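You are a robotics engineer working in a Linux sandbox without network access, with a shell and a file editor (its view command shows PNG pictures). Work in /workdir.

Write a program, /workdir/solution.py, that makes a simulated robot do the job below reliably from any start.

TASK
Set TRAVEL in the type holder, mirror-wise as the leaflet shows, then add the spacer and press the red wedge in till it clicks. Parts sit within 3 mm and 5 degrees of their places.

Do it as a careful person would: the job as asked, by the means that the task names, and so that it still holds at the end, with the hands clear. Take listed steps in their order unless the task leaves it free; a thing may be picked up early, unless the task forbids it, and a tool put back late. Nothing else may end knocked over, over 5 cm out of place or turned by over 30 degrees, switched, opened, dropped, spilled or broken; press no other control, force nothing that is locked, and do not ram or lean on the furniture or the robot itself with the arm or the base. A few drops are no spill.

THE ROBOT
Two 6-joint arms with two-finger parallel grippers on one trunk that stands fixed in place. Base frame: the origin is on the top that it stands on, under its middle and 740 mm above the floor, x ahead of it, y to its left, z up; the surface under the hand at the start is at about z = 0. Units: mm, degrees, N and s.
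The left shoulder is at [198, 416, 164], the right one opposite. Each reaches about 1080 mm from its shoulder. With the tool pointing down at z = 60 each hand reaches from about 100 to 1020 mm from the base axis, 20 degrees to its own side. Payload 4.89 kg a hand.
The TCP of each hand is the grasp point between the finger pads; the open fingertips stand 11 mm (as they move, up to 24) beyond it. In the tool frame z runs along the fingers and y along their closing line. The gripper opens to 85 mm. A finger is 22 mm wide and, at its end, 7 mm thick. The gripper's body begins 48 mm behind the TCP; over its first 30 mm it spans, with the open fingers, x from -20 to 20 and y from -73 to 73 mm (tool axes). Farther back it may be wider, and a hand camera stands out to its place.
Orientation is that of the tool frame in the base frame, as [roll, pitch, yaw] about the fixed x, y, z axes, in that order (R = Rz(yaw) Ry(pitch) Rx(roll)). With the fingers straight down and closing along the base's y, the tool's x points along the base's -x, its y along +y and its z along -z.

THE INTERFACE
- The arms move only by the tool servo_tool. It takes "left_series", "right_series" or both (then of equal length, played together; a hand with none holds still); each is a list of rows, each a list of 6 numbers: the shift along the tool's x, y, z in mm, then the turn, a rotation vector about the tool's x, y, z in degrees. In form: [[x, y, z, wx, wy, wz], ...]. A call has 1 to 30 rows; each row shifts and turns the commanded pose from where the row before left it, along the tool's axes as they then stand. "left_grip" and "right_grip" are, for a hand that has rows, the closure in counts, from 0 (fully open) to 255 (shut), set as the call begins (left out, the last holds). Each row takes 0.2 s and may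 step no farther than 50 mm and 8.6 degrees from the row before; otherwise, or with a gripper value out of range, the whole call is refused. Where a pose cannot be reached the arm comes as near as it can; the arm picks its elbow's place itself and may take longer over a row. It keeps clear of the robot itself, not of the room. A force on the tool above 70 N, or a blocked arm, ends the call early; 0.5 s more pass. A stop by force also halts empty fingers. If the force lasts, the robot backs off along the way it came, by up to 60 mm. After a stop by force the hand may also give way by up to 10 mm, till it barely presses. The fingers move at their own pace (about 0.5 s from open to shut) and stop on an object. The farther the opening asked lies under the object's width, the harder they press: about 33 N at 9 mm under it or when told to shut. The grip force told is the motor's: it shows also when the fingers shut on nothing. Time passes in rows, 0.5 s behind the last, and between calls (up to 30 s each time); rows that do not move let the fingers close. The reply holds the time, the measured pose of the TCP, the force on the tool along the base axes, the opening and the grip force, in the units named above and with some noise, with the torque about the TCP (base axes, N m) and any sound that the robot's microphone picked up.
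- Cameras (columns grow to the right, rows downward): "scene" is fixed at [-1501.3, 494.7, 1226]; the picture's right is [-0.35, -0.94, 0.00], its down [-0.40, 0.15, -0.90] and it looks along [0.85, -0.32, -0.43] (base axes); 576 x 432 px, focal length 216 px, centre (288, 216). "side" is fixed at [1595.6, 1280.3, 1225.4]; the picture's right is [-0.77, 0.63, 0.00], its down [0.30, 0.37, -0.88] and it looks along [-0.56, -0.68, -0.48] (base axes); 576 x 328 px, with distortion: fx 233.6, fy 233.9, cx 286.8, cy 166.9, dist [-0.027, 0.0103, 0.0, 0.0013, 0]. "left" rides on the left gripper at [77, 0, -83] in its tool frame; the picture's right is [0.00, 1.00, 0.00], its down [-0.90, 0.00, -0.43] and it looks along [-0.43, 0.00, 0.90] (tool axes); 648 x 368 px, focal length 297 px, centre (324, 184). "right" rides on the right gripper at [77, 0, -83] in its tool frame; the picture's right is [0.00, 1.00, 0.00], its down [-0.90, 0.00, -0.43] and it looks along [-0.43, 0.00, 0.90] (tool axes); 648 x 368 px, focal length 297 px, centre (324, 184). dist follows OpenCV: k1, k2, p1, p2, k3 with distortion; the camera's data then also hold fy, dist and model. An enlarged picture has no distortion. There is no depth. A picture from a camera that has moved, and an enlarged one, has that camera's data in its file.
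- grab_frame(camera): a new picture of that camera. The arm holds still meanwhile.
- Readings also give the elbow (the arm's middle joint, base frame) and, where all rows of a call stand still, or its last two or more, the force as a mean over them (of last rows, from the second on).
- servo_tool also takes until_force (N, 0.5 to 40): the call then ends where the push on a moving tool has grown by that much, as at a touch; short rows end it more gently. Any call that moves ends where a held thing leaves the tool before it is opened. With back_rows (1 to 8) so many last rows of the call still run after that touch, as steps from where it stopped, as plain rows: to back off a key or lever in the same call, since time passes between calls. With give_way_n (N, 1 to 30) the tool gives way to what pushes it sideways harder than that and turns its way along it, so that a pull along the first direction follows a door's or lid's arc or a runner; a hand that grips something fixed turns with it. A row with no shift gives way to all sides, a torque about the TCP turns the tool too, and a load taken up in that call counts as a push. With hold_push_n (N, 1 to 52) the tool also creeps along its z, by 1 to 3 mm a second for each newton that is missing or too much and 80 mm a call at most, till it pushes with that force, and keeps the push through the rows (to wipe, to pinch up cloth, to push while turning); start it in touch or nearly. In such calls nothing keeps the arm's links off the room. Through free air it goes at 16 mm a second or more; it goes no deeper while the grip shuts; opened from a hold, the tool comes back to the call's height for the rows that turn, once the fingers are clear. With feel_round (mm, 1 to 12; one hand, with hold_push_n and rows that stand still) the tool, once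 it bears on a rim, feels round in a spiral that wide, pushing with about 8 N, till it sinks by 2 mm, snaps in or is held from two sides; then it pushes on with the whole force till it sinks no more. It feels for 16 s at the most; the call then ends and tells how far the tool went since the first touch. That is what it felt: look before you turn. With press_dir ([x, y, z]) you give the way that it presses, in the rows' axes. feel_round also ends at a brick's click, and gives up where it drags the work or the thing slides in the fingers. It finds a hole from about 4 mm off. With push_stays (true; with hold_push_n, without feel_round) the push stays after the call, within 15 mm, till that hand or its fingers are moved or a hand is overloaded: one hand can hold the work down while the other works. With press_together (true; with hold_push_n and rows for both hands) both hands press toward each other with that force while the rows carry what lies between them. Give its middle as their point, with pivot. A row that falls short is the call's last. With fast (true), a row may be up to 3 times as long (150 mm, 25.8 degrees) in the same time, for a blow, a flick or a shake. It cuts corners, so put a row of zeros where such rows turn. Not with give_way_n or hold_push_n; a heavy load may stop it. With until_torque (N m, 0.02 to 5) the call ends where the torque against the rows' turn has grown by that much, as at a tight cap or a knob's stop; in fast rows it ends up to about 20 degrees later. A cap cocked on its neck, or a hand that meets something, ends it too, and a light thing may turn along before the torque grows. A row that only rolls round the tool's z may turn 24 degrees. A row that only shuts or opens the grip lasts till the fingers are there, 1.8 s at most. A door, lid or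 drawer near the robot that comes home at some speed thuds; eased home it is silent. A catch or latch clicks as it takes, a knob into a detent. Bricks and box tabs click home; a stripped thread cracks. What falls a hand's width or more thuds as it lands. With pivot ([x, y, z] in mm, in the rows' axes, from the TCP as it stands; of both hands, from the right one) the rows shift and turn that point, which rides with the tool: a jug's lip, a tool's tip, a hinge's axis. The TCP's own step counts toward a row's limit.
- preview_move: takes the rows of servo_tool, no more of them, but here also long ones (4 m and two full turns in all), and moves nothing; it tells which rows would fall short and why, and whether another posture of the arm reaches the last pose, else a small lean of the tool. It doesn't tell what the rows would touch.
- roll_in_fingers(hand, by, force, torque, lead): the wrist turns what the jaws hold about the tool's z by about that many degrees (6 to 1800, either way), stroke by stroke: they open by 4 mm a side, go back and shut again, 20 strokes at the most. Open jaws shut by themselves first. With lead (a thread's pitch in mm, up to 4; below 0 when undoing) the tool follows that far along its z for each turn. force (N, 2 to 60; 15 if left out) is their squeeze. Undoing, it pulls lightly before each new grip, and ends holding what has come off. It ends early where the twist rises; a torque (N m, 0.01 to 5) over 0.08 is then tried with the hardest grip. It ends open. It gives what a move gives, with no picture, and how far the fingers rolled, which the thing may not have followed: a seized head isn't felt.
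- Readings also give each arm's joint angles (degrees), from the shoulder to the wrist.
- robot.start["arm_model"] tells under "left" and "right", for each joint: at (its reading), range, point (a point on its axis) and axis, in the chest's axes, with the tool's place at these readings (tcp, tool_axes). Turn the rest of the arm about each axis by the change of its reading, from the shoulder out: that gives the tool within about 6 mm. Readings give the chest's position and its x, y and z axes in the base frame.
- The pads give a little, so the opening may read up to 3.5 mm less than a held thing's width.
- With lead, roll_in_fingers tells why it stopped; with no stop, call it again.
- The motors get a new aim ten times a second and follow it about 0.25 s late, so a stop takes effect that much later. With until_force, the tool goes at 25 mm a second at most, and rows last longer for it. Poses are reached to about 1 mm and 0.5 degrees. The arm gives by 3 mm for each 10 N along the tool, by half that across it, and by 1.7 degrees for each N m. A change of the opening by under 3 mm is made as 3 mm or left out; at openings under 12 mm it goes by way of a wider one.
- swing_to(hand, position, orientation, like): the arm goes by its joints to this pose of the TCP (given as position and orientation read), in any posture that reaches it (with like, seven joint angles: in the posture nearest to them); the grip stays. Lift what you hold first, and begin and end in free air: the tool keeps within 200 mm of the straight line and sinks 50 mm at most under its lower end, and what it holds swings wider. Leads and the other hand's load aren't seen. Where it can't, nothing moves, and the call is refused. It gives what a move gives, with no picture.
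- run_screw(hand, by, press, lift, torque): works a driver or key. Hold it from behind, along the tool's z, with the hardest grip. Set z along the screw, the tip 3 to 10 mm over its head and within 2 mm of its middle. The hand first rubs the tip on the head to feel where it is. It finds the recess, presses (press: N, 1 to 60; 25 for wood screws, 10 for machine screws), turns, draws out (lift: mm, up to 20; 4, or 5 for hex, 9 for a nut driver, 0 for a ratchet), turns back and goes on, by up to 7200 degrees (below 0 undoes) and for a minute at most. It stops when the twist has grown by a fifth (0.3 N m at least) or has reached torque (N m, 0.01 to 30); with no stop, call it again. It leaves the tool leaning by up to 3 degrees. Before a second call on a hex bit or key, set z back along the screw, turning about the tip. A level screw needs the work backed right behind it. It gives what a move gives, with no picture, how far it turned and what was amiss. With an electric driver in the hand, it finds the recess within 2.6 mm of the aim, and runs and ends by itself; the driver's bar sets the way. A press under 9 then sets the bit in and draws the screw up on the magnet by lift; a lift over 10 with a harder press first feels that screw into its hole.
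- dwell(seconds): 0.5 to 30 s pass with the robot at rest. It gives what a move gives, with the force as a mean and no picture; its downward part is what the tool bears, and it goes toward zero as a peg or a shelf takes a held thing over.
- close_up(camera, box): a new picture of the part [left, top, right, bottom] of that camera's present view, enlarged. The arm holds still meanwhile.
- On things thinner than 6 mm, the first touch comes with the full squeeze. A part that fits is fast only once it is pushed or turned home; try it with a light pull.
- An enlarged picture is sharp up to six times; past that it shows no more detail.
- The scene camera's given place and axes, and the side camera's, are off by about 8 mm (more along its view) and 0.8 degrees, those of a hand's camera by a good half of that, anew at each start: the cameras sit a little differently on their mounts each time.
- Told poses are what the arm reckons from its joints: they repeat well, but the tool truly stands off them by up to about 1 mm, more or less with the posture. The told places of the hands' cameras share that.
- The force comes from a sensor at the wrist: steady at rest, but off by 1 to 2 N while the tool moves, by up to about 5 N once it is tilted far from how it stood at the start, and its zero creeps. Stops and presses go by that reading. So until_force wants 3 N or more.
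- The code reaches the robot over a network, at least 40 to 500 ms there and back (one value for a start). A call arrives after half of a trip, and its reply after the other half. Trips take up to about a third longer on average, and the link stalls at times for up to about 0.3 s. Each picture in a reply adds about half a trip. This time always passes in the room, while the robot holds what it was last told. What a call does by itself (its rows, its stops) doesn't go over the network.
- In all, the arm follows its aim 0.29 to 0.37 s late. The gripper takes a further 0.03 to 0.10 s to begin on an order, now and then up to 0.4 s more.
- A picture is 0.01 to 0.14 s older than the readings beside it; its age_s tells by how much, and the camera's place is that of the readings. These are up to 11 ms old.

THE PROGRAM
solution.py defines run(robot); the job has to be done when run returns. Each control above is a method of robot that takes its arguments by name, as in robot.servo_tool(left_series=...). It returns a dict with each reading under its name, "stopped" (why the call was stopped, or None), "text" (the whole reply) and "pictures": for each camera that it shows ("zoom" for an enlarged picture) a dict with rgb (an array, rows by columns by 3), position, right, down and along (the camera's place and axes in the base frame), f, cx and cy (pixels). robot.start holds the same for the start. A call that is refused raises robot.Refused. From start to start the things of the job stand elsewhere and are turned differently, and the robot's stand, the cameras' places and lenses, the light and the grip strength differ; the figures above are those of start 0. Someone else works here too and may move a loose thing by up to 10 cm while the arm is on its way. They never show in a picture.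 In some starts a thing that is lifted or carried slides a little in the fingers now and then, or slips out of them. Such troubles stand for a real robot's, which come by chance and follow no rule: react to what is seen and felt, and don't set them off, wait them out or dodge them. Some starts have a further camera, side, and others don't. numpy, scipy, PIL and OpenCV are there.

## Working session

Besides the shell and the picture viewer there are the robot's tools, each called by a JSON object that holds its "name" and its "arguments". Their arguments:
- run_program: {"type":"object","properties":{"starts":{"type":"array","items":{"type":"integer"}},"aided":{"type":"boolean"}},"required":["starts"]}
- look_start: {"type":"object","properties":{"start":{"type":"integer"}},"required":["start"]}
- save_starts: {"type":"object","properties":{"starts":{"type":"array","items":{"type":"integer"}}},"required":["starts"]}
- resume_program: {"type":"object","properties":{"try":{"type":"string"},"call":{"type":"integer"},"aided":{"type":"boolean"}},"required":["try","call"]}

Start 0 reads:
time_s: 0.0
left_position: [206.9, 921.5, 343.2]
left_orientation: [-180.0, 0.0, -179.9]
left_wrist_force: [0.0, 0.0, 0.0]
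left_moment: [0.0, 0.0, 0.0]
left_gripper_width: 85.2
left_grip_force: 0.1
left_joint angles: [-88.5, 1.8, 0.0, 88.7, 90.5, 90.0, -88.5]
left_elbow: [67.0, 432.8, 589.1]
right_position: [474.9, 13.0, 295.2]
right_orientation: [180.0, 0.2, -179.9]
right_wrist_force: [0.0, 0.0, 0.0]
right_moment: [0.0, 0.0, 0.0]
right_gripper_width: 85.2
right_grip_force: 0.0
right_joint angles: [33.4, 12.8, 0.0, 83.2, 96.2, 90.1, 33.3]
right_elbow: [135.0, -362.1, 577.8]
chest position: [-0.0, -0.0, 164.1]
chest axes: [[1.0, 0.0, 0.0], [0.0, 1.0, 0.0], [0.0, 0.0, 1.0]]
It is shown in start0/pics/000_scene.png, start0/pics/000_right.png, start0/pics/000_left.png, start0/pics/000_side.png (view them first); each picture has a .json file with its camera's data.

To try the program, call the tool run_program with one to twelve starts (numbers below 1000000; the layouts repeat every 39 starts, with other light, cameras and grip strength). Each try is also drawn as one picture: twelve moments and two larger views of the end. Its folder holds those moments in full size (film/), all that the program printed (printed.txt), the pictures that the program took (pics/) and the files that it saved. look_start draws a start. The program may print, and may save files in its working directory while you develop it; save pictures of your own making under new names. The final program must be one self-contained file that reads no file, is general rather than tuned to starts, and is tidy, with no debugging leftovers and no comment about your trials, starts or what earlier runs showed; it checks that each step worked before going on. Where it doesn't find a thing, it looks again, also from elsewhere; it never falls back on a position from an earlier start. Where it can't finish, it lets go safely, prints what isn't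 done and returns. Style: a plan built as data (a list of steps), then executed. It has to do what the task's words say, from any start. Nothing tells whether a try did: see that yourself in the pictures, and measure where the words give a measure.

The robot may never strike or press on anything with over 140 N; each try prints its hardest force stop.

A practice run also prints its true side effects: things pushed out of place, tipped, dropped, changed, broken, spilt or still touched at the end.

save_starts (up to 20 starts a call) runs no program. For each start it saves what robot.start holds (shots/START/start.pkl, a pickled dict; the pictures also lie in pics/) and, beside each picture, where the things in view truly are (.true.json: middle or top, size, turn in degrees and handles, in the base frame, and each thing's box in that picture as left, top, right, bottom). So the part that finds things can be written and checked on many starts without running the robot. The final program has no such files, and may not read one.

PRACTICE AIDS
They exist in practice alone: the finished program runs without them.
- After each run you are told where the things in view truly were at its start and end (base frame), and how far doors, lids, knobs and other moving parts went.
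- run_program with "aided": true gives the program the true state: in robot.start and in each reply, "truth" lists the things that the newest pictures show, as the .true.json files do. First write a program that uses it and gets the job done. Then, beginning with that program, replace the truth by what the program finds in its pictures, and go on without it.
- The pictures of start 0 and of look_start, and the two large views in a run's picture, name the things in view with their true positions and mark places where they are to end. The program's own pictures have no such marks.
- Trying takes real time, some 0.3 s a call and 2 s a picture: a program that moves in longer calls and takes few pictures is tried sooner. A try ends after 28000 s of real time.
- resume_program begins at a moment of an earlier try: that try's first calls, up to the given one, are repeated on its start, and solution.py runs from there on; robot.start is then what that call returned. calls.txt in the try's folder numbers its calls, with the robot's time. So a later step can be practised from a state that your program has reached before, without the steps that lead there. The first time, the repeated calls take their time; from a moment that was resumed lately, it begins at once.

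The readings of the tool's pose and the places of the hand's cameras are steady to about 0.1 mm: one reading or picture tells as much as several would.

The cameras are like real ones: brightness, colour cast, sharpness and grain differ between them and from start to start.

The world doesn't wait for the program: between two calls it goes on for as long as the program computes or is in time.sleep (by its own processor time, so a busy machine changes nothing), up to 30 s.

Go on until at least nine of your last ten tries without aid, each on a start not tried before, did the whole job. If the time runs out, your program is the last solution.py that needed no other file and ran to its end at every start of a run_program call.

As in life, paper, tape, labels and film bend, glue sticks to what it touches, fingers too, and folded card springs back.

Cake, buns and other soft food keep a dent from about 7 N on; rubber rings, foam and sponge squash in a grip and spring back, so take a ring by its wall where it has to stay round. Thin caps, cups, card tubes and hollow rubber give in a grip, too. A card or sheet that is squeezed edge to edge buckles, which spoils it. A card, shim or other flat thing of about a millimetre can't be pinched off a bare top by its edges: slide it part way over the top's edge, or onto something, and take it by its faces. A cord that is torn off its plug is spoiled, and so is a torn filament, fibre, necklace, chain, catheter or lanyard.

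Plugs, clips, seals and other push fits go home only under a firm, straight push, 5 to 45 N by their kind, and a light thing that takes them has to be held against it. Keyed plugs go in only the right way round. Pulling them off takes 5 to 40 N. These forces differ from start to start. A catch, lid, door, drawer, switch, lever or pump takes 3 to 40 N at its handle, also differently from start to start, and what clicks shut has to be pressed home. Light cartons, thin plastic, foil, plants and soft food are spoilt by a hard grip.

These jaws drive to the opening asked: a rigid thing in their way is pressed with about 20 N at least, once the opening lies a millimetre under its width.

```bash
cd /workdir; ls -laR . | head -50; for f in start0/pics/*.json; do echo $f; cat $f; echo; done; nproc; python3 -c "import cv2, scipy, numpy; print(cv2.__version__, scipy.__version__, numpy.__version__)"
```

```text
.:
total 16
drwxr-xr-x  4 agent agent 4096 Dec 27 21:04 .
drwxr-xr-x 22 root  root  4096 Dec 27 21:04 ..
drwxr-xr-x  2 agent agent 4096 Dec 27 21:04 pics
drwxr-xr-x  3 agent agent 4096 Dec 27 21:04 start0

./pics:
total 8
drwxr-xr-x 2 agent agent 4096 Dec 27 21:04 .
drwxr-xr-x 4 agent agent 4096 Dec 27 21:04 ..

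./start0:
total 12
drwxr-xr-x 3 agent agent 4096 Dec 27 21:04 .
drwxr-xr-x 4 agent agent 4096 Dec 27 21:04 ..
drwxr-xr-x 2 agent agent 4096 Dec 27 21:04 pics

./start0/pics:
total 1288
drwxr-xr-x 2 agent agent   4096 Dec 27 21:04 .
drwxr-xr-x 3 agent agent   4096 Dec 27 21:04 ..
-rw-r--r-- 1 agent agent    192 Jan  1  1970 000_left.json
-rw-r--r-- 1 agent agent 354671 Jan  1  1970 000_left.png
-rw-r--r-- 1 agent agent    189 Jan  1  1970 000_right.json
-rw-r--r-- 1 agent agent 269897 Jan  1  1970 000_right.png
-rw-r--r-- 1 agent agent    198 Jan  1  1970 000_scene.json
-rw-r--r-- 1 agent agent 359282 Jan  1  1970 000_scene.png
-rw-r--r-- 1 agent agent    272 Jan  1  1970 000_side.json
-rw-r--r-- 1 agent agent 306844 Jan  1  1970 000_side.png
start0/pics/000_left.json
{"position": [130.4, 921.3, 426.6], "right": [-0.0014, 1.0, 0.0006], "down": [0.9022, 0.0009, 0.4314], "along": [0.4314, 0.0011, -0.9022], "f": 297.1, "cx": 324.0, "cy": 184.0, "age_s": 0.028}
start0/pics/000_right.json
{"position": [398.2, 12.1, 378.3], "right": [-0.0014, 1.0, 0.0014], "down": [0.901, 0.0007, 0.4337], "along": [0.4337, 0.0018, -0.901], "f": 297.1, "cx": 324.0, "cy": 184.0, "age_s": 0.023}
start0/pics/000_scene.json
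{"position": [-1501.3, 494.7, 1226.0], "right": [-0.3534, -0.9355, 0.0], "down": [-0.3992, 0.1508, -0.9044], "along": [0.846, -0.3196, -0.4268], "f": 216.1, "cx": 288.0, "cy": 216.0, "age_s": 0.094}
start0/pics/000_side.json
{"position": [1595.6, 1280.3, 1225.4], "right": [-0.7736, 0.6337, 0.0], "down": [0.3024, 0.3691, -0.8788], "along": [-0.5569, -0.6798, -0.4771], "f": 233.6, "cx": 286.8, "cy": 166.9, "fy": 233.9, "dist": [-0.027, 0.0103, 0.0, 0.0013, 0], "model": "radial", "age_s": 0.086}
2
4.12.0 1.16.1 2.3.5
```

View /workdir/start0/pics/000_scene.png

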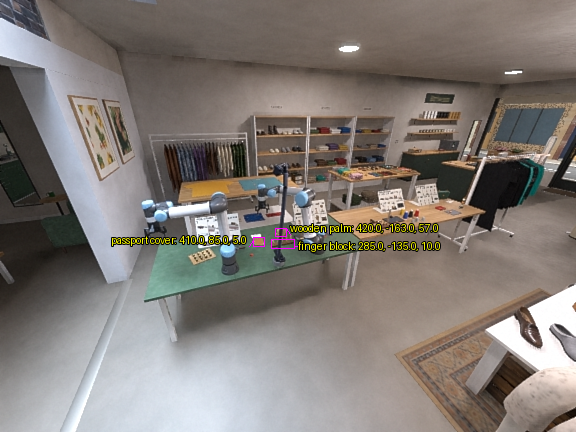

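View /workdir/start0/pics/000_right.png

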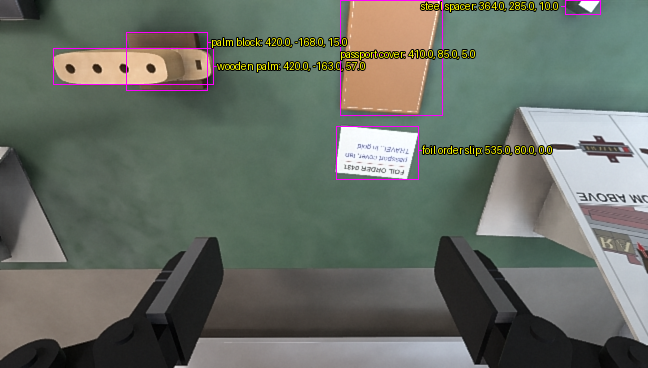

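View /workdir/start0/pics/000_left.png

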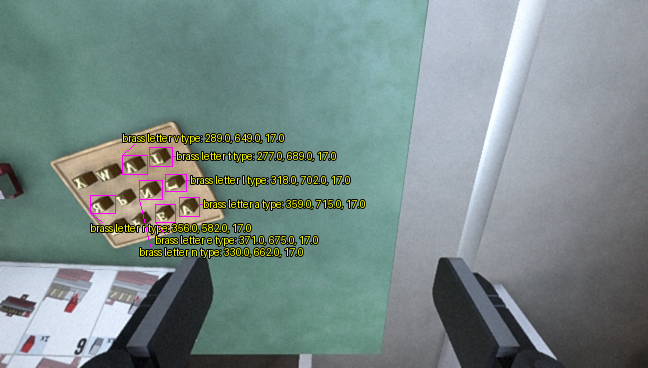

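View /workdir/start0/pics/000_side.png

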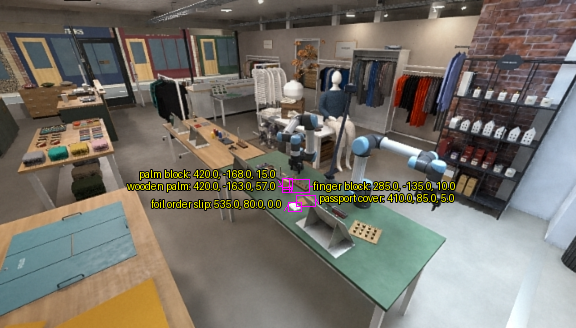

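{"name": "save_starts", "arguments": {"starts": [0,1,2,3,4,5,6,7,8,9,10,11,12,13,14,15,16,17,18,19]}}

```text
shots/0: start.pkl, pics/000_scene.true.json, pics/000_right.true.json, pics/000_left.true.json, pics/000_side.true.json
shots/1: start.pkl, pics/000_scene.true.json, pics/000_right.true.json, pics/000_left.true.json, pics/000_side.true.json
shots/2: start.pkl, pics/000_scene.true.json, pics/000_right.true.json, pics/000_left.true.json, pics/000_side.true.json
shots/3: start.pkl, pics/000_scene.true.json, pics/000_right.true.json, pics/000_left.true.json, pics/000_side.true.json
shots/4: start.pkl, pics/000_scene.true.json, pics/000_right.true.json, pics/000_left.true.json
shots/5: start.pkl, pics/000_scene.true.json, pics/000_right.true.json, pics/000_left.true.json, pics/000_side.true.json
shots/6: start.pkl, pics/000_scene.true.json, pics/000_right.true.json, pics/000_left.true.json, pics/000_side.true.json
shots/7: start.pkl, pics/000_scene.true.json, pics/000_right.true.json, pics/000_left.true.json, pics/000_side.true.json
shots/8: start.pkl, pics/000_scene.true.json, pics/000_right.true.json, pics/000_left.true.json, pics/000_side.true.json
shots/9: start.pkl, pics/000_scene.true.json, pics/000_right.true.json, pics/000_left.true.json, pics/000_side.true.json
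shots/10: start.pkl, pics/000_scene.true.json, pics/000_right.true.json, pics/000_left.true.json, pics/000_side.true.json
shots/11: start.pkl, pics/000_scene.true.json, pics/000_right.true.json, pics/000_left.true.json, pics/000_side.true.json
shots/12: start.pkl, pics/000_scene.true.json, pics/000_right.true.json, pics/000_left.true.json, pics/000_side.true.json
shots/13: start.pkl, pics/000_scene.true.json, pics/000_right.true.json, pics/000_left.true.json, pics/000_side.true.json
shots/14: start.pkl, pics/000_scene.true.json, pics/000_right.true.json, pics/000_left.true.json, pics/000_side.true.json
shots/15: start.pkl, pics/000_scene.true.json, pics/000_right.true.json, pics/000_left.true.json, pics/000_side.true.json
shots/16: start.pkl, pics/000_scene.true.json, pics/000_right.true.json, pics/000_left.true.json, pics/000_side.true.json
shots/17: start.pkl, pics/000_scene.true.json, pics/000_right.true.json, pics/000_left.true.json, pics/000_side.true.json
shots/18: start.pkl, pics/000_scene.true.json, pics/000_right.true.json, pics/000_left.true.json, pics/000_side.true.json
shots/19: start.pkl, pics/000_scene.true.json, pics/000_right.true.json, pics/000_left.true.json, pics/000_side.true.json
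```

{"name": "save_starts", "arguments": {"starts": [20,21,22,23,24,25,26,27,28,29,30,31,32,33,34,35,36,37,38,39]}}

```text
shots/20: start.pkl, pics/000_scene.true.json, pics/000_right.true.json, pics/000_left.true.json, pics/000_side.true.json
shots/21: start.pkl, pics/000_scene.true.json, pics/000_right.true.json, pics/000_left.true.json, pics/000_side.true.json
shots/22: start.pkl, pics/000_scene.true.json, pics/000_right.true.json, pics/000_left.true.json, pics/000_side.true.json
shots/23: start.pkl, pics/000_scene.true.json, pics/000_right.true.json, pics/000_left.true.json
shots/24: start.pkl, pics/000_scene.true.json, pics/000_right.true.json, pics/000_left.true.json, pics/000_side.true.json
shots/25: start.pkl, pics/000_scene.true.json, pics/000_right.true.json, pics/000_left.true.json, pics/000_side.true.json
shots/26: start.pkl, pics/000_scene.true.json, pics/000_right.true.json, pics/000_left.true.json, pics/000_side.true.json
shots/27: start.pkl, pics/000_scene.true.json, pics/000_right.true.json, pics/000_left.true.json, pics/000_side.true.json
shots/28: start.pkl, pics/000_scene.true.json, pics/000_right.true.json, pics/000_left.true.json, pics/000_side.true.json
shots/29: start.pkl, pics/000_scene.true.json, pics/000_right.true.json, pics/000_left.true.json, pics/000_side.true.json
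shots/30: start.pkl, pics/000_scene.true.json, pics/000_right.true.json, pics/000_left.true.json, pics/000_side.true.json
shots/31: start.pkl, pics/000_scene.true.json, pics/000_right.true.json, pics/000_left.true.json, pics/000_side.true.json
shots/32: start.pkl, pics/000_scene.true.json, pics/000_right.true.json, pics/000_left.true.json, pics/000_side.true.json
shots/33: start.pkl, pics/000_scene.true.json, pics/000_right.true.json, pics/000_left.true.json, pics/000_side.true.json
shots/34: start.pkl, pics/000_scene.true.json, pics/000_right.true.json, pics/000_left.true.json, pics/000_side.true.json
shots/35: start.pkl, pics/000_scene.true.json, pics/000_right.true.json, pics/000_left.true.json, pics/000_side.true.json
shots/36: start.pkl, pics/000_scene.true.json, pics/000_right.true.json, pics/000_left.true.json
shots/37: start.pkl, pics/000_scene.true.json, pics/000_right.true.json, pics/000_left.true.json, pics/000_side.true.json
shots/38: start.pkl, pics/000_scene.true.json, pics/000_right.true.json, pics/000_left.true.json, pics/000_side.true.json
shots/39: start.pkl, pics/000_scene.true.json, pics/000_right.true.json, pics/000_left.true.json, pics/000_side.true.json
```

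```bash
cd /workdir; ls -R shots/0; for f in shots/0/pics/*.true.json; do echo $f; cat $f; echo; done; python3 -c "
import pickle
d=pickle.load(open('shots/0/start.pkl','rb'))
for k,v in d.items():
    if k=='pictures':
        for c,p in v.items(): print(c,{a:(b if a!='rgb' else b.shape) for a,b in p.items()})
    else: print(k,repr(v)[:3000])
"
```

```text
shots/0:
pics
start.pkl

shots/0/pics:
000_left.json
000_left.png
000_left.true.json
000_right.json
000_right.png
000_right.true.json
000_scene.json
000_scene.png
000_scene.true.json
000_side.json
000_side.png
000_side.true.json
shots/0/pics/000_left.true.json
{"time_s": 0.0, "things": [{"name": "brass letter t type", "centre": [277.0, 689.0, 17.0], "size": [15.0, 17.0, 24.0], "yaw": -72.0, "tilt": 0, "foot_top_z": [5.0, 29.0], "box": [149, 147, 172, 166]}, {"name": "brass letter r type", "centre": [356.0, 582.0, 17.0], "size": [16.0, 17.0, 24.0], "yaw": 108.0, "tilt": 0, "foot_top_z": [5.0, 29.0], "box": [90, 195, 115, 213]}, {"name": "brass letter a type", "centre": [359.0, 715.0, 17.0], "size": [17.0, 17.0, 24.0], "yaw": 108.0, "tilt": 0, "foot_top_z": [5.0, 29.0], "box": [179, 197, 199, 216]}, {"name": "brass letter v type", "centre": [289.0, 649.0, 17.0], "size": [16.0, 17.0, 24.0], "yaw": -72.0, "tilt": 0, "foot_top_z": [5.0, 29.0], "box": [122, 155, 147, 174]}, {"name": "brass letter e type", "centre": [371.0, 675.0, 17.0], "size": [15.0, 17.0, 24.0], "yaw": -72.0, "tilt": 0, "foot_top_z": [5.0, 29.0], "box": [155, 204, 175, 222]}, {"name": "brass letter l type", "centre": [318.0, 702.0, 17.0], "size": [14.0, 17.0, 24.0], "yaw": 18.0, "tilt": 0, "foot_top_z": [5.0, 29.0], "box": [165, 174, 186, 191]}, {"name": "steel spacer", "centre": [364.0, 285.0, 10.0], "size": [12.0, 17.0, 20.0], "yaw": -24.0, "tilt": 0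, "foot_top_z": [0.0, 21.0]}, {"name": "wooden palm", "centre": [420.0, -163.0, 57.0], "size": [119.0, 30.0, 85.0], "yaw": -90.0, "tilt": 0, "foot_top_z": [14.0, 99.0]}, {"name": "passport cover", "centre": [410.0, 85.0, 5.0], "size": [98.0, 138.0, 9.0], "yaw": -94.0, "tilt": 0, "foot_top_z": [0.0, 9.0]}, {"name": "foil order slip", "centre": [535.0, 80.0, 0.0], "size": [100.0, 65.0, 1.0], "yaw": -96.0, "tilt": 0, "foot_top_z": [0.0, 1.0]}, {"name": "palm block", "centre": [420.0, -168.0, 15.0], "size": [75.0, 60.0, 29.0], "yaw": -90.0, "tilt": 0, "foot_top_z": [0.0, 29.0]}, {"name": "finger block", "centre": [285.0, -135.0, 10.0], "size": [230.0, 56.0, 20.0], "yaw": -90.0, "tilt": 0, "foot_top_z": [0.0, 20.0]}, {"name": "brass letter n type", "centre": [330.0, 662.0, 17.0], "size": [17.0, 17.0, 24.0], "yaw": -72.0, "tilt": 0, "foot_top_z": [5.0, 29.0], "box": [139, 180, 162, 199]}]}
shots/0/pics/000_right.true.json
{"time_s": 0.0, "things": [{"name": "brass letter t type", "centre": [277.0, 689.0, 17.0], "size": [15.0, 17.0, 24.0], "yaw": -72.0, "tilt": 0, "foot_top_z": [5.0, 29.0]}, {"name": "brass letter r type", "centre": [356.0, 582.0, 17.0], "size": [16.0, 17.0, 24.0], "yaw": 108.0, "tilt": 0, "foot_top_z": [5.0, 29.0]}, {"name": "brass letter a type", "centre": [359.0, 715.0, 17.0], "size": [17.0, 17.0, 24.0], "yaw": 108.0, "tilt": 0, "foot_top_z": [5.0, 29.0]}, {"name": "brass letter v type", "centre": [289.0, 649.0, 17.0], "size": [16.0, 17.0, 24.0], "yaw": -72.0, "tilt": 0, "foot_top_z": [5.0, 29.0]}, {"name": "brass letter e type", "centre": [371.0, 675.0, 17.0], "size": [15.0, 17.0, 24.0], "yaw": -72.0, "tilt": 0, "foot_top_z": [5.0, 29.0]}, {"name": "brass letter l type", "centre": [318.0, 702.0, 17.0], "size": [14.0, 17.0, 24.0], "yaw": 18.0, "tilt": 0, "foot_top_z":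 [5.0, 29.0]}, {"name": "steel spacer", "centre": [364.0, 285.0, 10.0], "size": [12.0, 17.0, 20.0], "yaw": -24.0, "tilt": 0, "foot_top_z": [0.0, 21.0], "box": [565, 0, 600, 14]}, {"name": "wooden palm", "centre": [420.0, -163.0, 57.0], "size": [119.0, 30.0, 85.0], "yaw": -90.0, "tilt": 0, "foot_top_z": [14.0, 99.0], "box": [53, 48, 213, 84]}, {"name": "passport cover", "centre": [410.0, 85.0, 5.0], "size": [98.0, 138.0, 9.0], "yaw": -94.0, "tilt": 0, "foot_top_z": [0.0, 9.0], "box": [340, 0, 442, 115]}, {"name": "foil order slip", "centre": [535.0, 80.0, 0.0], "size": [100.0, 65.0, 1.0], "yaw": -96.0, "tilt": 0, "foot_top_z": [0.0, 1.0], "box": [336, 126, 418, 179]}, {"name": "palm block", "centre": [420.0, -168.0, 15.0], "size": [75.0, 60.0, 29.0], "yaw": -90.0, "tilt": 0, "foot_top_z": [0.0, 29.0], "box": [126, 32, 207, 90]}, {"name": "finger block", "centre": [285.0, -135.0, 10.0], "size": [230.0, 56.0, 20.0], "yaw": -90.0, "tilt": 0, "foot_top_z": [0.0, 20.0]}, {"name": "brass letter n type", "centre": [330.0, 662.0, 17.0], "size": [17.0, 17.0, 24.0], "yaw": -72.0, "tilt": 0, "foot_top_z": [5.0, 29.0]}]}
shots/0/pics/000_scene.true.json
{"time_s": 0.0, "things": [{"name": "brass letter t type", "centre": [277.0, 689.0, 17.0], "size": [15.0, 17.0, 24.0], "yaw": -72.0, "tilt": 0, "foot_top_z": [5.0, 29.0]}, {"name": "brass letter r type", "centre": [356.0, 582.0, 17.0], "size": [16.0, 17.0, 24.0], "yaw": 108.0, "tilt": 0, "foot_top_z": [5.0, 29.0]}, {"name": "brass letter a type", "centre": [359.0, 715.0, 17.0], "size": [17.0, 17.0, 24.0], "yaw": 108.0, "tilt": 0, "foot_top_z": [5.0, 29.0]}, {"name": "brass letter v type", "centre": [289.0, 649.0, 17.0], "size": [16.0, 17.0, 24.0], "yaw": -72.0, "tilt": 0, "foot_top_z": [5.0, 29.0]}, {"name": "brass letter e type", "centre":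 [371.0, 675.0, 17.0], "size": [15.0, 17.0, 24.0], "yaw": -72.0, "tilt": 0, "foot_top_z": [5.0, 29.0]}, {"name": "brass letter l type", "centre": [318.0, 702.0, 17.0], "size": [14.0, 17.0, 24.0], "yaw": 18.0, "tilt": 0, "foot_top_z": [5.0, 29.0]}, {"name": "steel spacer", "centre": [364.0, 285.0, 10.0], "size": [12.0, 17.0, 20.0], "yaw": -24.0, "tilt": 0, "foot_top_z": [0.0, 21.0]}, {"name": "wooden palm", "centre": [420.0, -163.0, 57.0], "size": [119.0, 30.0, 85.0], "yaw": -90.0, "tilt": 0, "foot_top_z": [14.0, 99.0], "box": [275, 228, 286, 236]}, {"name": "passport cover", "centre": [410.0, 85.0, 5.0], "size": [98.0, 138.0, 9.0], "yaw": -94.0, "tilt": 0, "foot_top_z": [0.0, 9.0], "box": [253, 237, 264, 246]}, {"name": "foil order slip", "centre": [535.0, 80.0, 0.0], "size": [100.0, 65.0, 1.0], "yaw": -96.0, "tilt": 0, "foot_top_z": [0.0, 1.0]}, {"name": "palm block", "centre": [420.0, -168.0, 15.0], "size": [75.0, 60.0, 29.0], "yaw": -90.0, "tilt": 0, "foot_top_z": [0.0, 29.0]}, {"name": "finger block", "centre": [285.0, -135.0, 10.0], "size": [230.0, 56.0, 20.0], "yaw": -90.0, "tilt": 0, "foot_top_z": [0.0, 20.0], "box": [271, 239, 294, 248]}, {"name": "brass letter n type", "centre": [330.0, 662.0, 17.0], "size": [17.0, 17.0, 24.0], "yaw": -72.0, "tilt": 0, "foot_top_z": [5.0, 29.0]}]}
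shots/0/pics/000_side.true.json
{"time_s": 0.0, "things": [{"name": "brass letter t type", "centre": [277.0, 689.0, 17.0], "size": [15.0, 17.0, 24.0], "yaw": -72.0, "tilt": 0, "foot_top_z": [5.0, 29.0]}, {"name": "brass letter r type", "centre": [356.0, 582.0, 17.0], "size": [16.0, 17.0, 24.0], "yaw": 108.0, "tilt": 0, "foot_top_z": [5.0, 29.0]}, {"name": "brass letter a type", "centre": [359.0, 715.0, 17.0], "size": [17.0, 17.0, 24.0], "yaw": 108.0, "tilt": 0, "foot_top_z": [5.0, 29.0]}, {"name": "brass letter v type", "centre": [289.0, 649.0, 17.0], "size": [16.0, 17.0, 24.0], "yaw": -72.0, "tilt": 0, "foot_top_z": [5.0, 29.0]}, {"name": "brass letter e type", "centre": [371.0, 675.0, 17.0], "size": [15.0, 17.0, 24.0], "yaw": -72.0, "tilt": 0, "foot_top_z": [5.0, 29.0]}, {"name": "brass letter l type", "centre": [318.0, 702.0, 17.0], "size": [14.0, 17.0, 24.0], "yaw": 18.0, "tilt": 0, "foot_top_z": [5.0, 29.0]}, {"name": "steel spacer", "centre": [364.0, 285.0, 10.0], "size": [12.0, 17.0, 20.0], "yaw": -24.0, "tilt": 0, "foot_top_z": [0.0, 21.0]}, {"name": "wooden palm", "centre": [420.0, -163.0, 57.0], "size": [119.0, 30.0, 85.0], "yaw": -90.0, "tilt": 0, "foot_top_z": [14.0, 99.0], "box": [282, 178, 292, 189]}, {"name": "passport cover", "centre": [410.0, 85.0, 5.0], "size": [98.0, 138.0, 9.0], "yaw": -94.0, "tilt": 0, "foot_top_z": [0.0, 9.0], "box": [296, 195, 315, 206]}, {"name": "foil order slip", "centre": [535.0, 80.0, 0.0], "size": [100.0, 65.0, 1.0], "yaw": -96.0, "tilt": 0, "foot_top_z": [0.0, 1.0], "box": [288, 202, 301, 211]}, {"name": "palm block", "centre": [420.0, -168.0, 15.0], "size": [75.0, 60.0, 29.0], "yaw": -90.0, "tilt": 0, "foot_top_z": [0.0, 29.0], "box": [282, 187, 291, 192]}, {"name": "finger block", "centre": [285.0, -135.0, 10.0], "size": [230.0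, 56.0, 20.0], "yaw": -90.0, "tilt": 0, "foot_top_z": [0.0, 20.0], "box": [289, 179, 309, 192]}, {"name": "brass letter n type", "centre": [330.0, 662.0, 17.0], "size": [17.0, 17.0, 24.0], "yaw": -72.0, "tilt": 0, "foot_top_z": [5.0, 29.0]}]}
stopped None
text 'time_s: 0.0\nleft_position: [206.9, 921.5, 343.2]\nleft_orientation: [-180.0, 0.0, -179.9]\nleft_wrist_force: [0.0, 0.0, 0.0]\nleft_moment: [0.0, 0.0, 0.0]\nleft_gripper_width: 85.2\nleft_grip_force: 0.1\nleft_joint angles: [-88.5, 1.8, 0.0, 88.7, 90.5, 90.0, -88.5]\nleft_elbow: [67.0, 432.8, 589.1]\nright_position: [474.9, 13.0, 295.2]\nright_orientation: [180.0, 0.2, -179.9]\nright_wrist_force: [0.0, 0.0, 0.0]\nright_moment: [0.0, 0.0, 0.0]\nright_gripper_width: 85.2\nright_grip_force: 0.0\nright_joint angles: [33.4, 12.8, 0.0, 83.2, 96.2, 90.1, 33.3]\nright_elbow: [135.0, -362.1, 577.8]\nchest position: [-0.0, -0.0, 164.1]\nchest axes: [[1.0, 0.0, 0.0], [0.0, 1.0, 0.0], [0.0, 0.0, 1.0]]'
time_s 0.0
left_position [206.9, 921.5, 343.2]
left_orientation [-180.0, 0.0, -179.9]
left_wrist_force [0.0, 0.0, 0.0]
left_moment [0.0, 0.0, 0.0]
left_gripper_width 85.2
left_grip_force 0.1
left_joint angles [-88.5, 1.8, 0.0, 88.7, 90.5, 90.0, -88.5]
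left_elbow [67.0, 432.8, 589.1]
right_position [474.9, 13.0, 295.2]
right_orientation [180.0, 0.2, -179.9]
right_wrist_force [0.0, 0.0, 0.0]
right_moment [0.0, 0.0, 0.0]
right_gripper_width 85.2
right_grip_force 0.0
right_joint angles [33.4, 12.8, 0.0, 83.2, 96.2, 90.1, 33.3]
right_elbow [135.0, -362.1, 577.8]
chest position [-0.0, -0.0, 164.1]
chest axes [[1.0, 0.0, 0.0], [0.0, 1.0, 0.0], [0.0, 0.0, 1.0]]
scene {'position': array([-1501.3,   494.7,  1226. ]), 'right': array([-0.3534, -0.9355,  0.    ]), 'down': array([-0.3992,  0.1508, -0.9044]), 'along': array([ 0.846 , -0.3196, -0.4268]), 'f': 216.1, 'cx': 288.0, 'cy': 216.0, 'age_s': 0.094, 'rgb': (432, 576, 3)}
right {'position': array([398.2,  12.1, 378.3]), 'right': array([-0.0014,  1.    ,  0.0014]), 'down': array([9.010e-01, 7.000e-04, 4.337e-01]), 'along': array([ 0.4337,  0.0018, -0.901 ]), 'f': 297.1, 'cx': 324.0, 'cy': 184.0, 'age_s': 0.023, 'rgb': (368, 648, 3)}
left {'position': array([130.4, 921.3, 426.6]), 'right': array([-1.4e-03,  1.0e+00,  6.0e-04]), 'down': array([9.022e-01, 9.000e-04, 4.314e-01]), 'along': array([ 0.4314,  0.0011, -0.9022]), 'f': 297.1, 'cx': 324.0, 'cy': 184.0, 'age_s': 0.028, 'rgb': (368, 648, 3)}
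side {'position': array([1595.6, 1280.3, 1225.4]), 'right': array([-0.7736,  0.6337,  0.    ]), 'down': array([ 0.3024,  0.3691, -0.8788]), 'along': array([-0.5569, -0.6798, -0.4771]), 'f': 233.6, 'cx': 286.8, 'cy': 166.9, 'fy': 233.9, 'dist': array([-0.027 ,  0.0103,  0.    ,  0.0013,  0.    ]), 'model': 'radial', 'age_s': 0.086, 'rgb': (328, 576, 3)}
arm_model {'left': {'at': [-88.55, 1.78, 0.0, 88.73, 90.48, 89.98, -88.46], 'range': [[-170.0, 170.0], [-95.0, 112.0], [0.0, 0.0], [2.0, 164.0], [-66.0, 273.0], [-170.0, 170.0], [-175.0, 175.0]], 'point': [[60.0, 420.0, 0.0], [198.0, 416.5, 0.0], [198.0, 416.5, 0.0], [67.3, 433.0, 424.8], [77.3, 824.8, 421.4], [204.2, 821.6, 421.4], [206.8, 921.5, 321.4]], 'axis': [[0.0, 0.0, -1.0], [-0.9997, 0.0254, 0.0], [0.0, 0.0, 0.0], [-0.9997, 0.0254, 0.0], [0.9997, -0.0254, 0.0], [0.0254, 0.9997, -0.0005], [-0.0003, 0.0005, 1.0]], 'slides': [False, False, False, False, False, False, False], 'tcp': [206.8, 921.5, 179.3], 'tool_axes': [[-1.0, -0.0015, -0.0003], [-0.0015, 1.0, -0.0005], [0.0003, -0.0005, -1.0]]}, 'right': {'at': [33.35, 12.81, 0.0, 83.24, 96.2, 90.08, 33.26], 'range': [[-170.0, 170.0], [-95.0, 112.0], [0.0, 0.0], [2.0, 164.0], [-66.0, 273.0], [-170.0, 170.0], [-175.0, 175.0]], 'point': [[60.0, -420.0, 0.0], [-15.9, -304.7, 0.0], [-15.9, -304.7, 0.0], [134.9, -362.3, 414.5], [460.5, -148.0, 373.1], [390.7, -41.9, 373.1], [474.5, 13.1, 273.4]], 'axis': [[0.0, 0.0, 1.0], [-0.5498, 0.8353, 0.0], [0.0, 0.0, 0.0], [-0.5498, 0.8353, 0.0], [0.5498, -0.8353, 0.0], [-0.8353, -0.5498, -0.0027], [0.003, 0.0003, -1.0]], 'slides': [False, False, False, False, False, False, False], 'tcp': [474.9, 13.1, 131.4], 'tool_axes': [[-1.0, -0.0017, -0.003], [-0.0017, 1.0, 0.0003], [0.003, 0.0003, -1.0]]}}
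```

```bash
cd /workdir; python3 -c "
import pickle,json
for s in range(40):
    d=pickle.load(open(f'shots/{s}/start.pkl','rb'))
    t=json.load(open(f'shots/{s}/pics/000_left.true.json'))
    print(s,d['left_position'],d['left_orientation'],d['right_position'],d['right_orientation'],d['chest position'],d['left']['f'] if 'left' in d else d['pictures']['left']['f'])
    for th in t['things']:
        print('     ',th['name'],th['centre'],th['size'],th['yaw'])
" > layouts.txt; head -150 layouts.txt
```

```text
0 [206.9, 921.5, 343.2] [-180.0, 0.0, -179.9] [474.9, 13.0, 295.2] [180.0, 0.2, -179.9] [-0.0, -0.0, 164.1] 297.1
      brass letter t type [277.0, 689.0, 17.0] [15.0, 17.0, 24.0] -72.0
      brass letter r type [356.0, 582.0, 17.0] [16.0, 17.0, 24.0] 108.0
      brass letter a type [359.0, 715.0, 17.0] [17.0, 17.0, 24.0] 108.0
      brass letter v type [289.0, 649.0, 17.0] [16.0, 17.0, 24.0] -72.0
      brass letter e type [371.0, 675.0, 17.0] [15.0, 17.0, 24.0] -72.0
      brass letter l type [318.0, 702.0, 17.0] [14.0, 17.0, 24.0] 18.0
      steel spacer [364.0, 285.0, 10.0] [12.0, 17.0, 20.0] -24.0
      wooden palm [420.0, -163.0, 57.0] [119.0, 30.0, 85.0] -90.0
      passport cover [410.0, 85.0, 5.0] [98.0, 138.0, 9.0] -94.0
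      foil order slip [535.0, 80.0, 0.0] [100.0, 65.0, 1.0] -96.0
      palm block [420.0, -168.0, 15.0] [75.0, 60.0, 29.0] -90.0
      finger block [285.0, -135.0, 10.0] [230.0, 56.0, 20.0] -90.0
      brass letter n type [330.0, 662.0, 17.0] [17.0, 17.0, 24.0] -72.0
1 [466.5, 578.2, 252.4] [180.0, 0.0, 180.0] [653.2, -281.7, 272.1] [-179.9, 0.0, -180.0] [-0.1, 0.2, 164.2] 297.1
      brass letter t type [357.0, 439.0, 17.0] [15.0, 17.0, 24.0] -106.0
      brass letter r type [364.0, 306.0, 17.0] [16.0, 17.0, 24.0] 74.0
      brass letter a type [440.0, 415.0, 17.0] [17.0, 17.0, 24.0] 74.0
      brass letter v type [346.0, 399.0, 17.0] [16.0, 17.0, 24.0] -106.0
      brass letter e type [428.0, 375.0, 17.0] [15.0, 17.0, 24.0] -106.0
      brass letter l type [398.0, 427.0, 17.0] [14.0, 17.0, 24.0] -16.0
      brass letter n type [387.0, 387.0, 17.0] [17.0, 17.0, 24.0] -106.0
      type case [381.0, 367.0, 6.0] [205.0, 165.0, 11.0] -106.0
      brass letter f type [417.0, 335.0, 17.0] [14.0, 17.0, 24.0] -106.0
      brass letter p type [375.0, 347.0, 17.0] [13.0, 17.0, 24.0] -106.0
      brass letter w type [334.0, 358.0, 17.0] [20.0, 17.0, 24.0] 74.0
      brass letter k type [405.0, 294.0, 17.0] [18.0, 17.0, 24.0] -16.0
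      brass letter y type [323.0, 318.0, 17.0] [18.0, 17.0, 24.0] -106.0
2 [206.7, 925.0, 329.4] [180.0, 0.0, -179.9] [473.7, 36.2, 263.5] [-180.0, 0.0, 180.0] [-0.1, 0.0, 164.0] 297.1
      brass letter t type [263.0, 558.0, 17.0] [15.0, 17.0, 24.0] -84.0
      brass letter r type [319.0, 437.0, 17.0] [16.0, 17.0, 24.0] 96.0
      brass letter a type [348.0, 567.0, 17.0] [17.0, 17.0, 24.0] 96.0
      brass letter v type [267.0, 516.0, 17.0] [16.0, 17.0, 24.0] -84.0
      brass letter e type [353.0, 525.0, 17.0] [15.0, 17.0, 24.0] -84.0
      brass letter l type [305.0, 562.0, 17.0] [14.0, 17.0, 24.0] 6.0
      passport cover [410.0, -15.0, 5.0] [98.0, 138.0, 9.0] -94.0
      foil order slip [535.0, -20.0, 0.0] [100.0, 65.0, 1.0] -96.0
      wooden palm [420.0, -263.0, 57.0] [119.0, 30.0, 85.0] -90.0
      palm block [420.0, -268.0, 15.0] [75.0, 60.0, 29.0] -90.0
      foil stamp leaflet [527.0, 393.0, 133.0] [420.0, 193.0, 265.0] -89.0
      finger block [285.0, -235.0, 10.0] [230.0, 56.0, 20.0] -90.0
3 [207.9, 915.2, 304.5] [180.0, 0.1, -179.8] [474.6, 2.7, 256.8] [-180.0, -0.1, -180.0] [0.2, 0.0, 164.0] 297.1
      brass letter t type [293.0, 618.0, 17.0] [15.0, 17.0, 24.0] -79.0
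      brass letter r type [359.0, 503.0, 17.0] [16.0, 17.0, 24.0] 101.0
      brass letter a type [378.0, 635.0, 17.0] [17.0, 17.0, 24.0] 101.0
      brass letter v type [301.0, 577.0, 17.0] [16.0, 17.0, 24.0] -79.0
      brass letter e type [386.0, 593.0, 17.0] [15.0, 17.0, 24.0] -79.0
      brass letter l type [336.0, 626.0, 17.0] [14.0, 17.0, 24.0] 11.0
      steel spacer [178.0, 316.0, 10.0] [12.0, 17.0, 20.0] -142.0
      red locking wedge [299.0, 197.0, 4.0] [14.0, 17.0, 22.0] 43.0
      passport cover [410.0, 35.0, 5.0] [98.0, 138.0, 9.0] -94.0
      foil order slip [535.0, 30.0, 0.0] [100.0, 65.0, 1.0] -96.0
      wooden thumb [285.0, -89.0, 44.0] [35.0, 19.0, 70.0] -90.0
      wooden palm [420.0, -213.0, 57.0] [119.0, 30.0, 85.0] -90.0
      medium wooden finger [285.0, -139.0, 50.0] [17.0, 16.0, 87.0] -90.0
      palm block [420.0, -218.0, 15.0] [75.0, 60.0, 29.0] -90.0
      short wooden finger [285.0, -185.0, 42.0] [17.0, 16.0, 71.0] -90.0
      long wooden finger [285.0, -231.0, 56.0] [17.0, 16.0, 99.0] -90.0
4 [207.5, 917.1, 297.8] [-180.0, 0.0, -180.0] [384.9, 54.7, 288.3] [179.9, 0.0, 180.0] [0.2, 0.0, 164.1] 297.1
      brass letter t type [368.0, 606.0, 17.0] [15.0, 17.0, 24.0] -94.0
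      brass letter r type [403.0, 477.0, 17.0] [16.0, 17.0, 24.0] 86.0
      brass letter a type [454.0, 600.0, 17.0] [17.0, 17.0, 24.0] 86.0
      brass letter v type [366.0, 564.0, 17.0] [16.0, 17.0, 24.0] -94.0
      brass letter e type [452.0, 558.0, 17.0] [15.0, 17.0, 24.0] -94.0
      brass letter l type [411.0, 603.0, 17.0] [14.0, 17.0, 24.0] -4.0
      steel spacer [277.0, 369.0, 10.0] [12.0, 17.0, 20.0] 116.0
      red locking wedge [343.0, 149.0, 4.0] [14.0, 17.0, 22.0] 116.0
      passport cover [410.0, -15.0, 5.0] [98.0, 138.0, 9.0] -94.0
      wooden thumb [285.0, -139.0, 44.0] [35.0, 19.0, 70.0] -90.0
      foil order slip [535.0, -20.0, 0.0] [100.0, 65.0, 1.0] -96.0
      medium wooden finger [285.0, -189.0, 50.0] [17.0, 16.0, 87.0] -90.0
      foil stamp leaflet [614.0, 294.0, 133.0] [420.0, 193.0, 265.0] -89.0
      short wooden finger [285.0, -235.0, 42.0] [17.0, 16.0, 71.0] -90.0
      wooden palm [420.0, -263.0, 57.0] [119.0, 30.0, 85.0] -90.0
      finger block [285.0, -235.0, 10.0] [230.0, 56.0, 20.0] -90.0
5 [312.7, 785.6, 347.1] [-180.0, 0.0, -180.0] [653.5, -281.9, 272.2] [-180.0, 0.1, 180.0] [0.2, 0.0, 164.1] 297.1
      brass letter t type [337.0, 424.0, 17.0] [15.0, 17.0, 24.0] -105.0
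      brass letter a type [420.0, 402.0, 17.0] [17.0, 17.0, 24.0] 75.0
      brass letter v type [326.0, 383.0, 17.0] [16.0, 17.0, 24.0] -105.0
      brass letter e type [409.0, 361.0, 17.0] [15.0, 17.0, 24.0] -105.0
      brass letter l type [379.0, 413.0, 17.0] [14.0, 17.0, 24.0] -15.0
      foil stamp leaflet [418.0, 36.0, 133.0] [420.0, 193.0, 265.0] -134.0
6 [206.8, 924.6, 294.4] [-180.0, 0.0, 180.0] [473.1, 43.9, 275.4] [-180.0, 0.0, 180.0] [-0.1, -0.1, 164.0] 297.1
      brass letter t type [286.0, 651.0, 17.0] [15.0, 17.0, 24.0] -88.0
      brass letter r type [334.0, 527.0, 17.0] [16.0, 17.0, 24.0] 92.0
      brass letter a type [372.0, 655.0, 17.0] [17.0, 17.0, 24.0] 92.0
      brass letter v type [287.0, 609.0, 17.0] [16.0, 17.0, 24.0] -88.0
      brass letter e type [373.0, 613.0, 17.0] [15.0, 17.0, 24.0] -88.0
      brass letter l type [329.0, 653.0, 17.0] [14.0, 17.0, 24.0] 2.0
      passport cover [410.0, 35.0, 5.0] [98.0, 138.0, 9.0] -94.0
      foil order slip [535.0, 30.0, 0.0] [100.0, 65.0, 1.0] -96.0
      wooden palm [420.0, -213.0, 57.0] [119.0, 30.0, 85.0] -90.0
      palm block [420.0, -218.0, 15.0] [75.0, 60.0, 29.0] -90.0
      finger block [285.0, -185.0, 10.0] [230.0, 56.0, 20.0] -90.0
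      foil stamp leaflet [574.0, 381.0, 133.0] [420.0, 193.0, 265.0] -99.0
      brass letter n type [330.0, 611.0, 17.0] [17.0, 17.0, 24.0] -88.0
7 [207.1, 923.3, 257.3] [180.0, 0.0, -180.0] [466.7, 88.0, 331.6] [180.0, 0.0, -180.0] [0.3, -0.1, 163.8] 297.1
      brass letter t type [298.0, 586.0, 17.0] [15.0, 17.0, 24.0] -84.0
      brass letter r type [355.0, 465.0, 17.0] [16.0, 17.0, 24.0] 96.0
      brass letter a type [384.0, 595.0, 17.0] [17.0, 17.0, 24.0] 96.0
      brass letter v type [303.0, 544.0, 17.0] [16.0, 17.0, 24.0] -84.0
      brass letter e type [388.0, 553.0, 17.0] [15.0, 17.0, 24.0] -84.0
      brass letter l type [341.0, 590.0, 17.0] [14.0, 17.0, 24.0] 6.0
      passport cover [410.0, 35.0, 5.0] [98.0, 138.0, 9.0] -94.0
      foil order slip [535.0, 30.0, 0.0] [100.0, 65.0, 1.0] -96.0
      foil stamp leaflet [564.0, 399.0, 133.0] [420.0, 193.0, 265.0] -88.0
      wooden palm [420.0, -213.0, 57.0] [119.0, 30.0, 85.0] -90.0
      palm block [420.0, -218.0, 15.0] [75.0, 60.0, 29.0] -90.0
8 [484.3, 531.6, 326.7] [180.0, 0.0, 180.0] [653.2, -282.0, 271.8] [180.0, 0.0, 180.0] [0.0, 0.0, 164.1] 297.1
      brass letter t type [457.0, 347.0, 17.0] [15.0, 17.0, 24.0] -153.0
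      brass letter r type [363.0, 252.0, 17.0] [16.0, 17.0, 24.0] 27.0
      brass letter a type [495.0, 271.0, 17.0] [17.0, 17.0, 24.0] 27.0
      brass letter v type [419.0, 329.0, 17.0] [16.0, 17.0, 24.0] -153.0
      brass letter e type [458.0, 252.0, 17.0] [15.0, 17.0, 24.0] -153.0
      brass letter l type [476.0, 309.0, 17.0] [14.0, 17.0, 24.0] -63.0
      steel spacer [167.0, 208.0, 10.0] [12.0, 17.0, 20.0] 43.0
      foil stamp leaflet [504.0, 13.0, 133.0] [420.0, 193.0, 265.0] -133.0
      brass letter w type [382.0, 310.0, 17.0] [20.0, 17.0, 24.0] 27.0
      brass letter n type [438.0, 290.0, 17.0] [17.0, 17.0, 24.0] -153.0
      brass letter p type [401.0, 271.0, 17.0] [13.0, 17.0, 24.0] -153.0
      type case [420.0, 281.0, 6.0] [205.0, 165.0, 11.0] -153.0
      brass letter y type [344.0, 291.0, 17.0] [18.0, 17.0, 24.0] -153.0
      brass letter f type [420.0, 233.0, 17.0] [14.0, 17.0, 24.0] -153.0
9 [207.6, 919.9, 347.5] [180.0, 0.0, 180.0] [474.8, 18.0, 319.7] [-180.0, 0.0, -179.9] [-0.1, 0.1, 164.1] 297.1
      brass letter t type [271.0, 671.0, 17.0] [15.0, 17.0, 24.0] -86.0
      brass letter r type [322.0, 549.0, 17.0] [16.0, 17.0, 24.0] 94.0
      brass letter a type [356.0, 677.0, 17.0] [17.0, 17.0, 24.0] 94.0
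      brass letter v type [273.0, 629.0, 17.0] [16.0, 17.0, 24.0] -86.0
      brass letter e type [359.0, 635.0, 17.0] [15.0, 17.0, 24.0] -86.0
      brass letter l type [314.0, 674.0, 17.0] [14.0, 17.0, 24.0] 4.0
      passport cover [410.0, 35.0, 5.0] [98.0, 138.0, 9.0] -94.0
      foil order slip [535.0, 30.0, 0.0] [100.0, 65.0, 1.0] -96.0
      wooden palm [420.0, -213.0, 57.0] [119.0, 30.0, 85.0] -90.0
      palm block [420.0, -218.0, 15.0] [75.0, 60.0, 29.0] -90.0
      finger block [285.0, -185.0, 10.0] [230.0, 56.0, 20.0] -90.0
      foil stamp leaflet [585.0, 372.0, 133.0] [420.0, 193.0, 265.0] -92.0
10 [314.0, 786.7, 294.7] [179.9, 0.0, 180.0] [653.7, -282.3, 272.8] [-179.8, 0.1, -180.0] [-0.1, -0.1, 163.9] 297.1
      brass letter t type [373.0, 462.0, 17.0] [15.0, 17.0, 24.0] -144.0
      brass letter a type [423.0, 392.0, 17.0] [17.0, 17.0, 24.0] 36.0
      brass letter v type [339.0, 437.0, 17.0] [16.0, 17.0, 24.0] -144.0
      brass letter e type [389.0, 368.0, 17.0] [15.0, 17.0, 24.0] -144.0
      brass letter l type [398.0, 427.0, 17.0] [14.0, 17.0, 24.0] -54.0
      foil stamp leaflet [479.0, 73.0, 133.0] [420.0, 193.0, 265.0] -153.0
11 [306.6, 779.2, 303.7] [-180.0, 0.0, 180.0] [653.3, -282.0, 272.0] [-180.0, 0.0, -180.0] [0.1, -0.1, 163.9] 297.1
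      brass letter t type [378.0, 446.0, 17.0] [15.0, 17.0, 24.0] -170.0
      brass letter r type [262.0, 382.0, 17.0] [16.0, 17.0, 24.0] 10.0
      brass letter a type [393.0, 361.0, 17.0] [17.0, 17.0, 24.0] 10.0
      brass letter v type [337.0, 438.0, 17.0] [16.0, 17.0, 24.0] -170.0
      brass letter e type [352.0, 354.0, 17.0] [15.0, 17.0, 24.0] -170.0
      brass letter l type [386.0, 403.0, 17.0] [14.0, 17.0, 24.0] -80.0
```

```bash
cd /workdir; python3 -c "
from PIL import Image
for k in range(2):
    W=Image.new('RGB',(648*3,368*4))
    for i,s in enumerate(range(k*6,k*6+6)):
        for j,c in enumerate(['left','right']):
            n=i*2+j
            W.paste(Image.open(f'shots/{s}/pics/000_{c}.png'),((n%3)*648,(n//3)*368))
    W.save(f'/tmp/m{k}.png')
"
```

```text
(no output)
```

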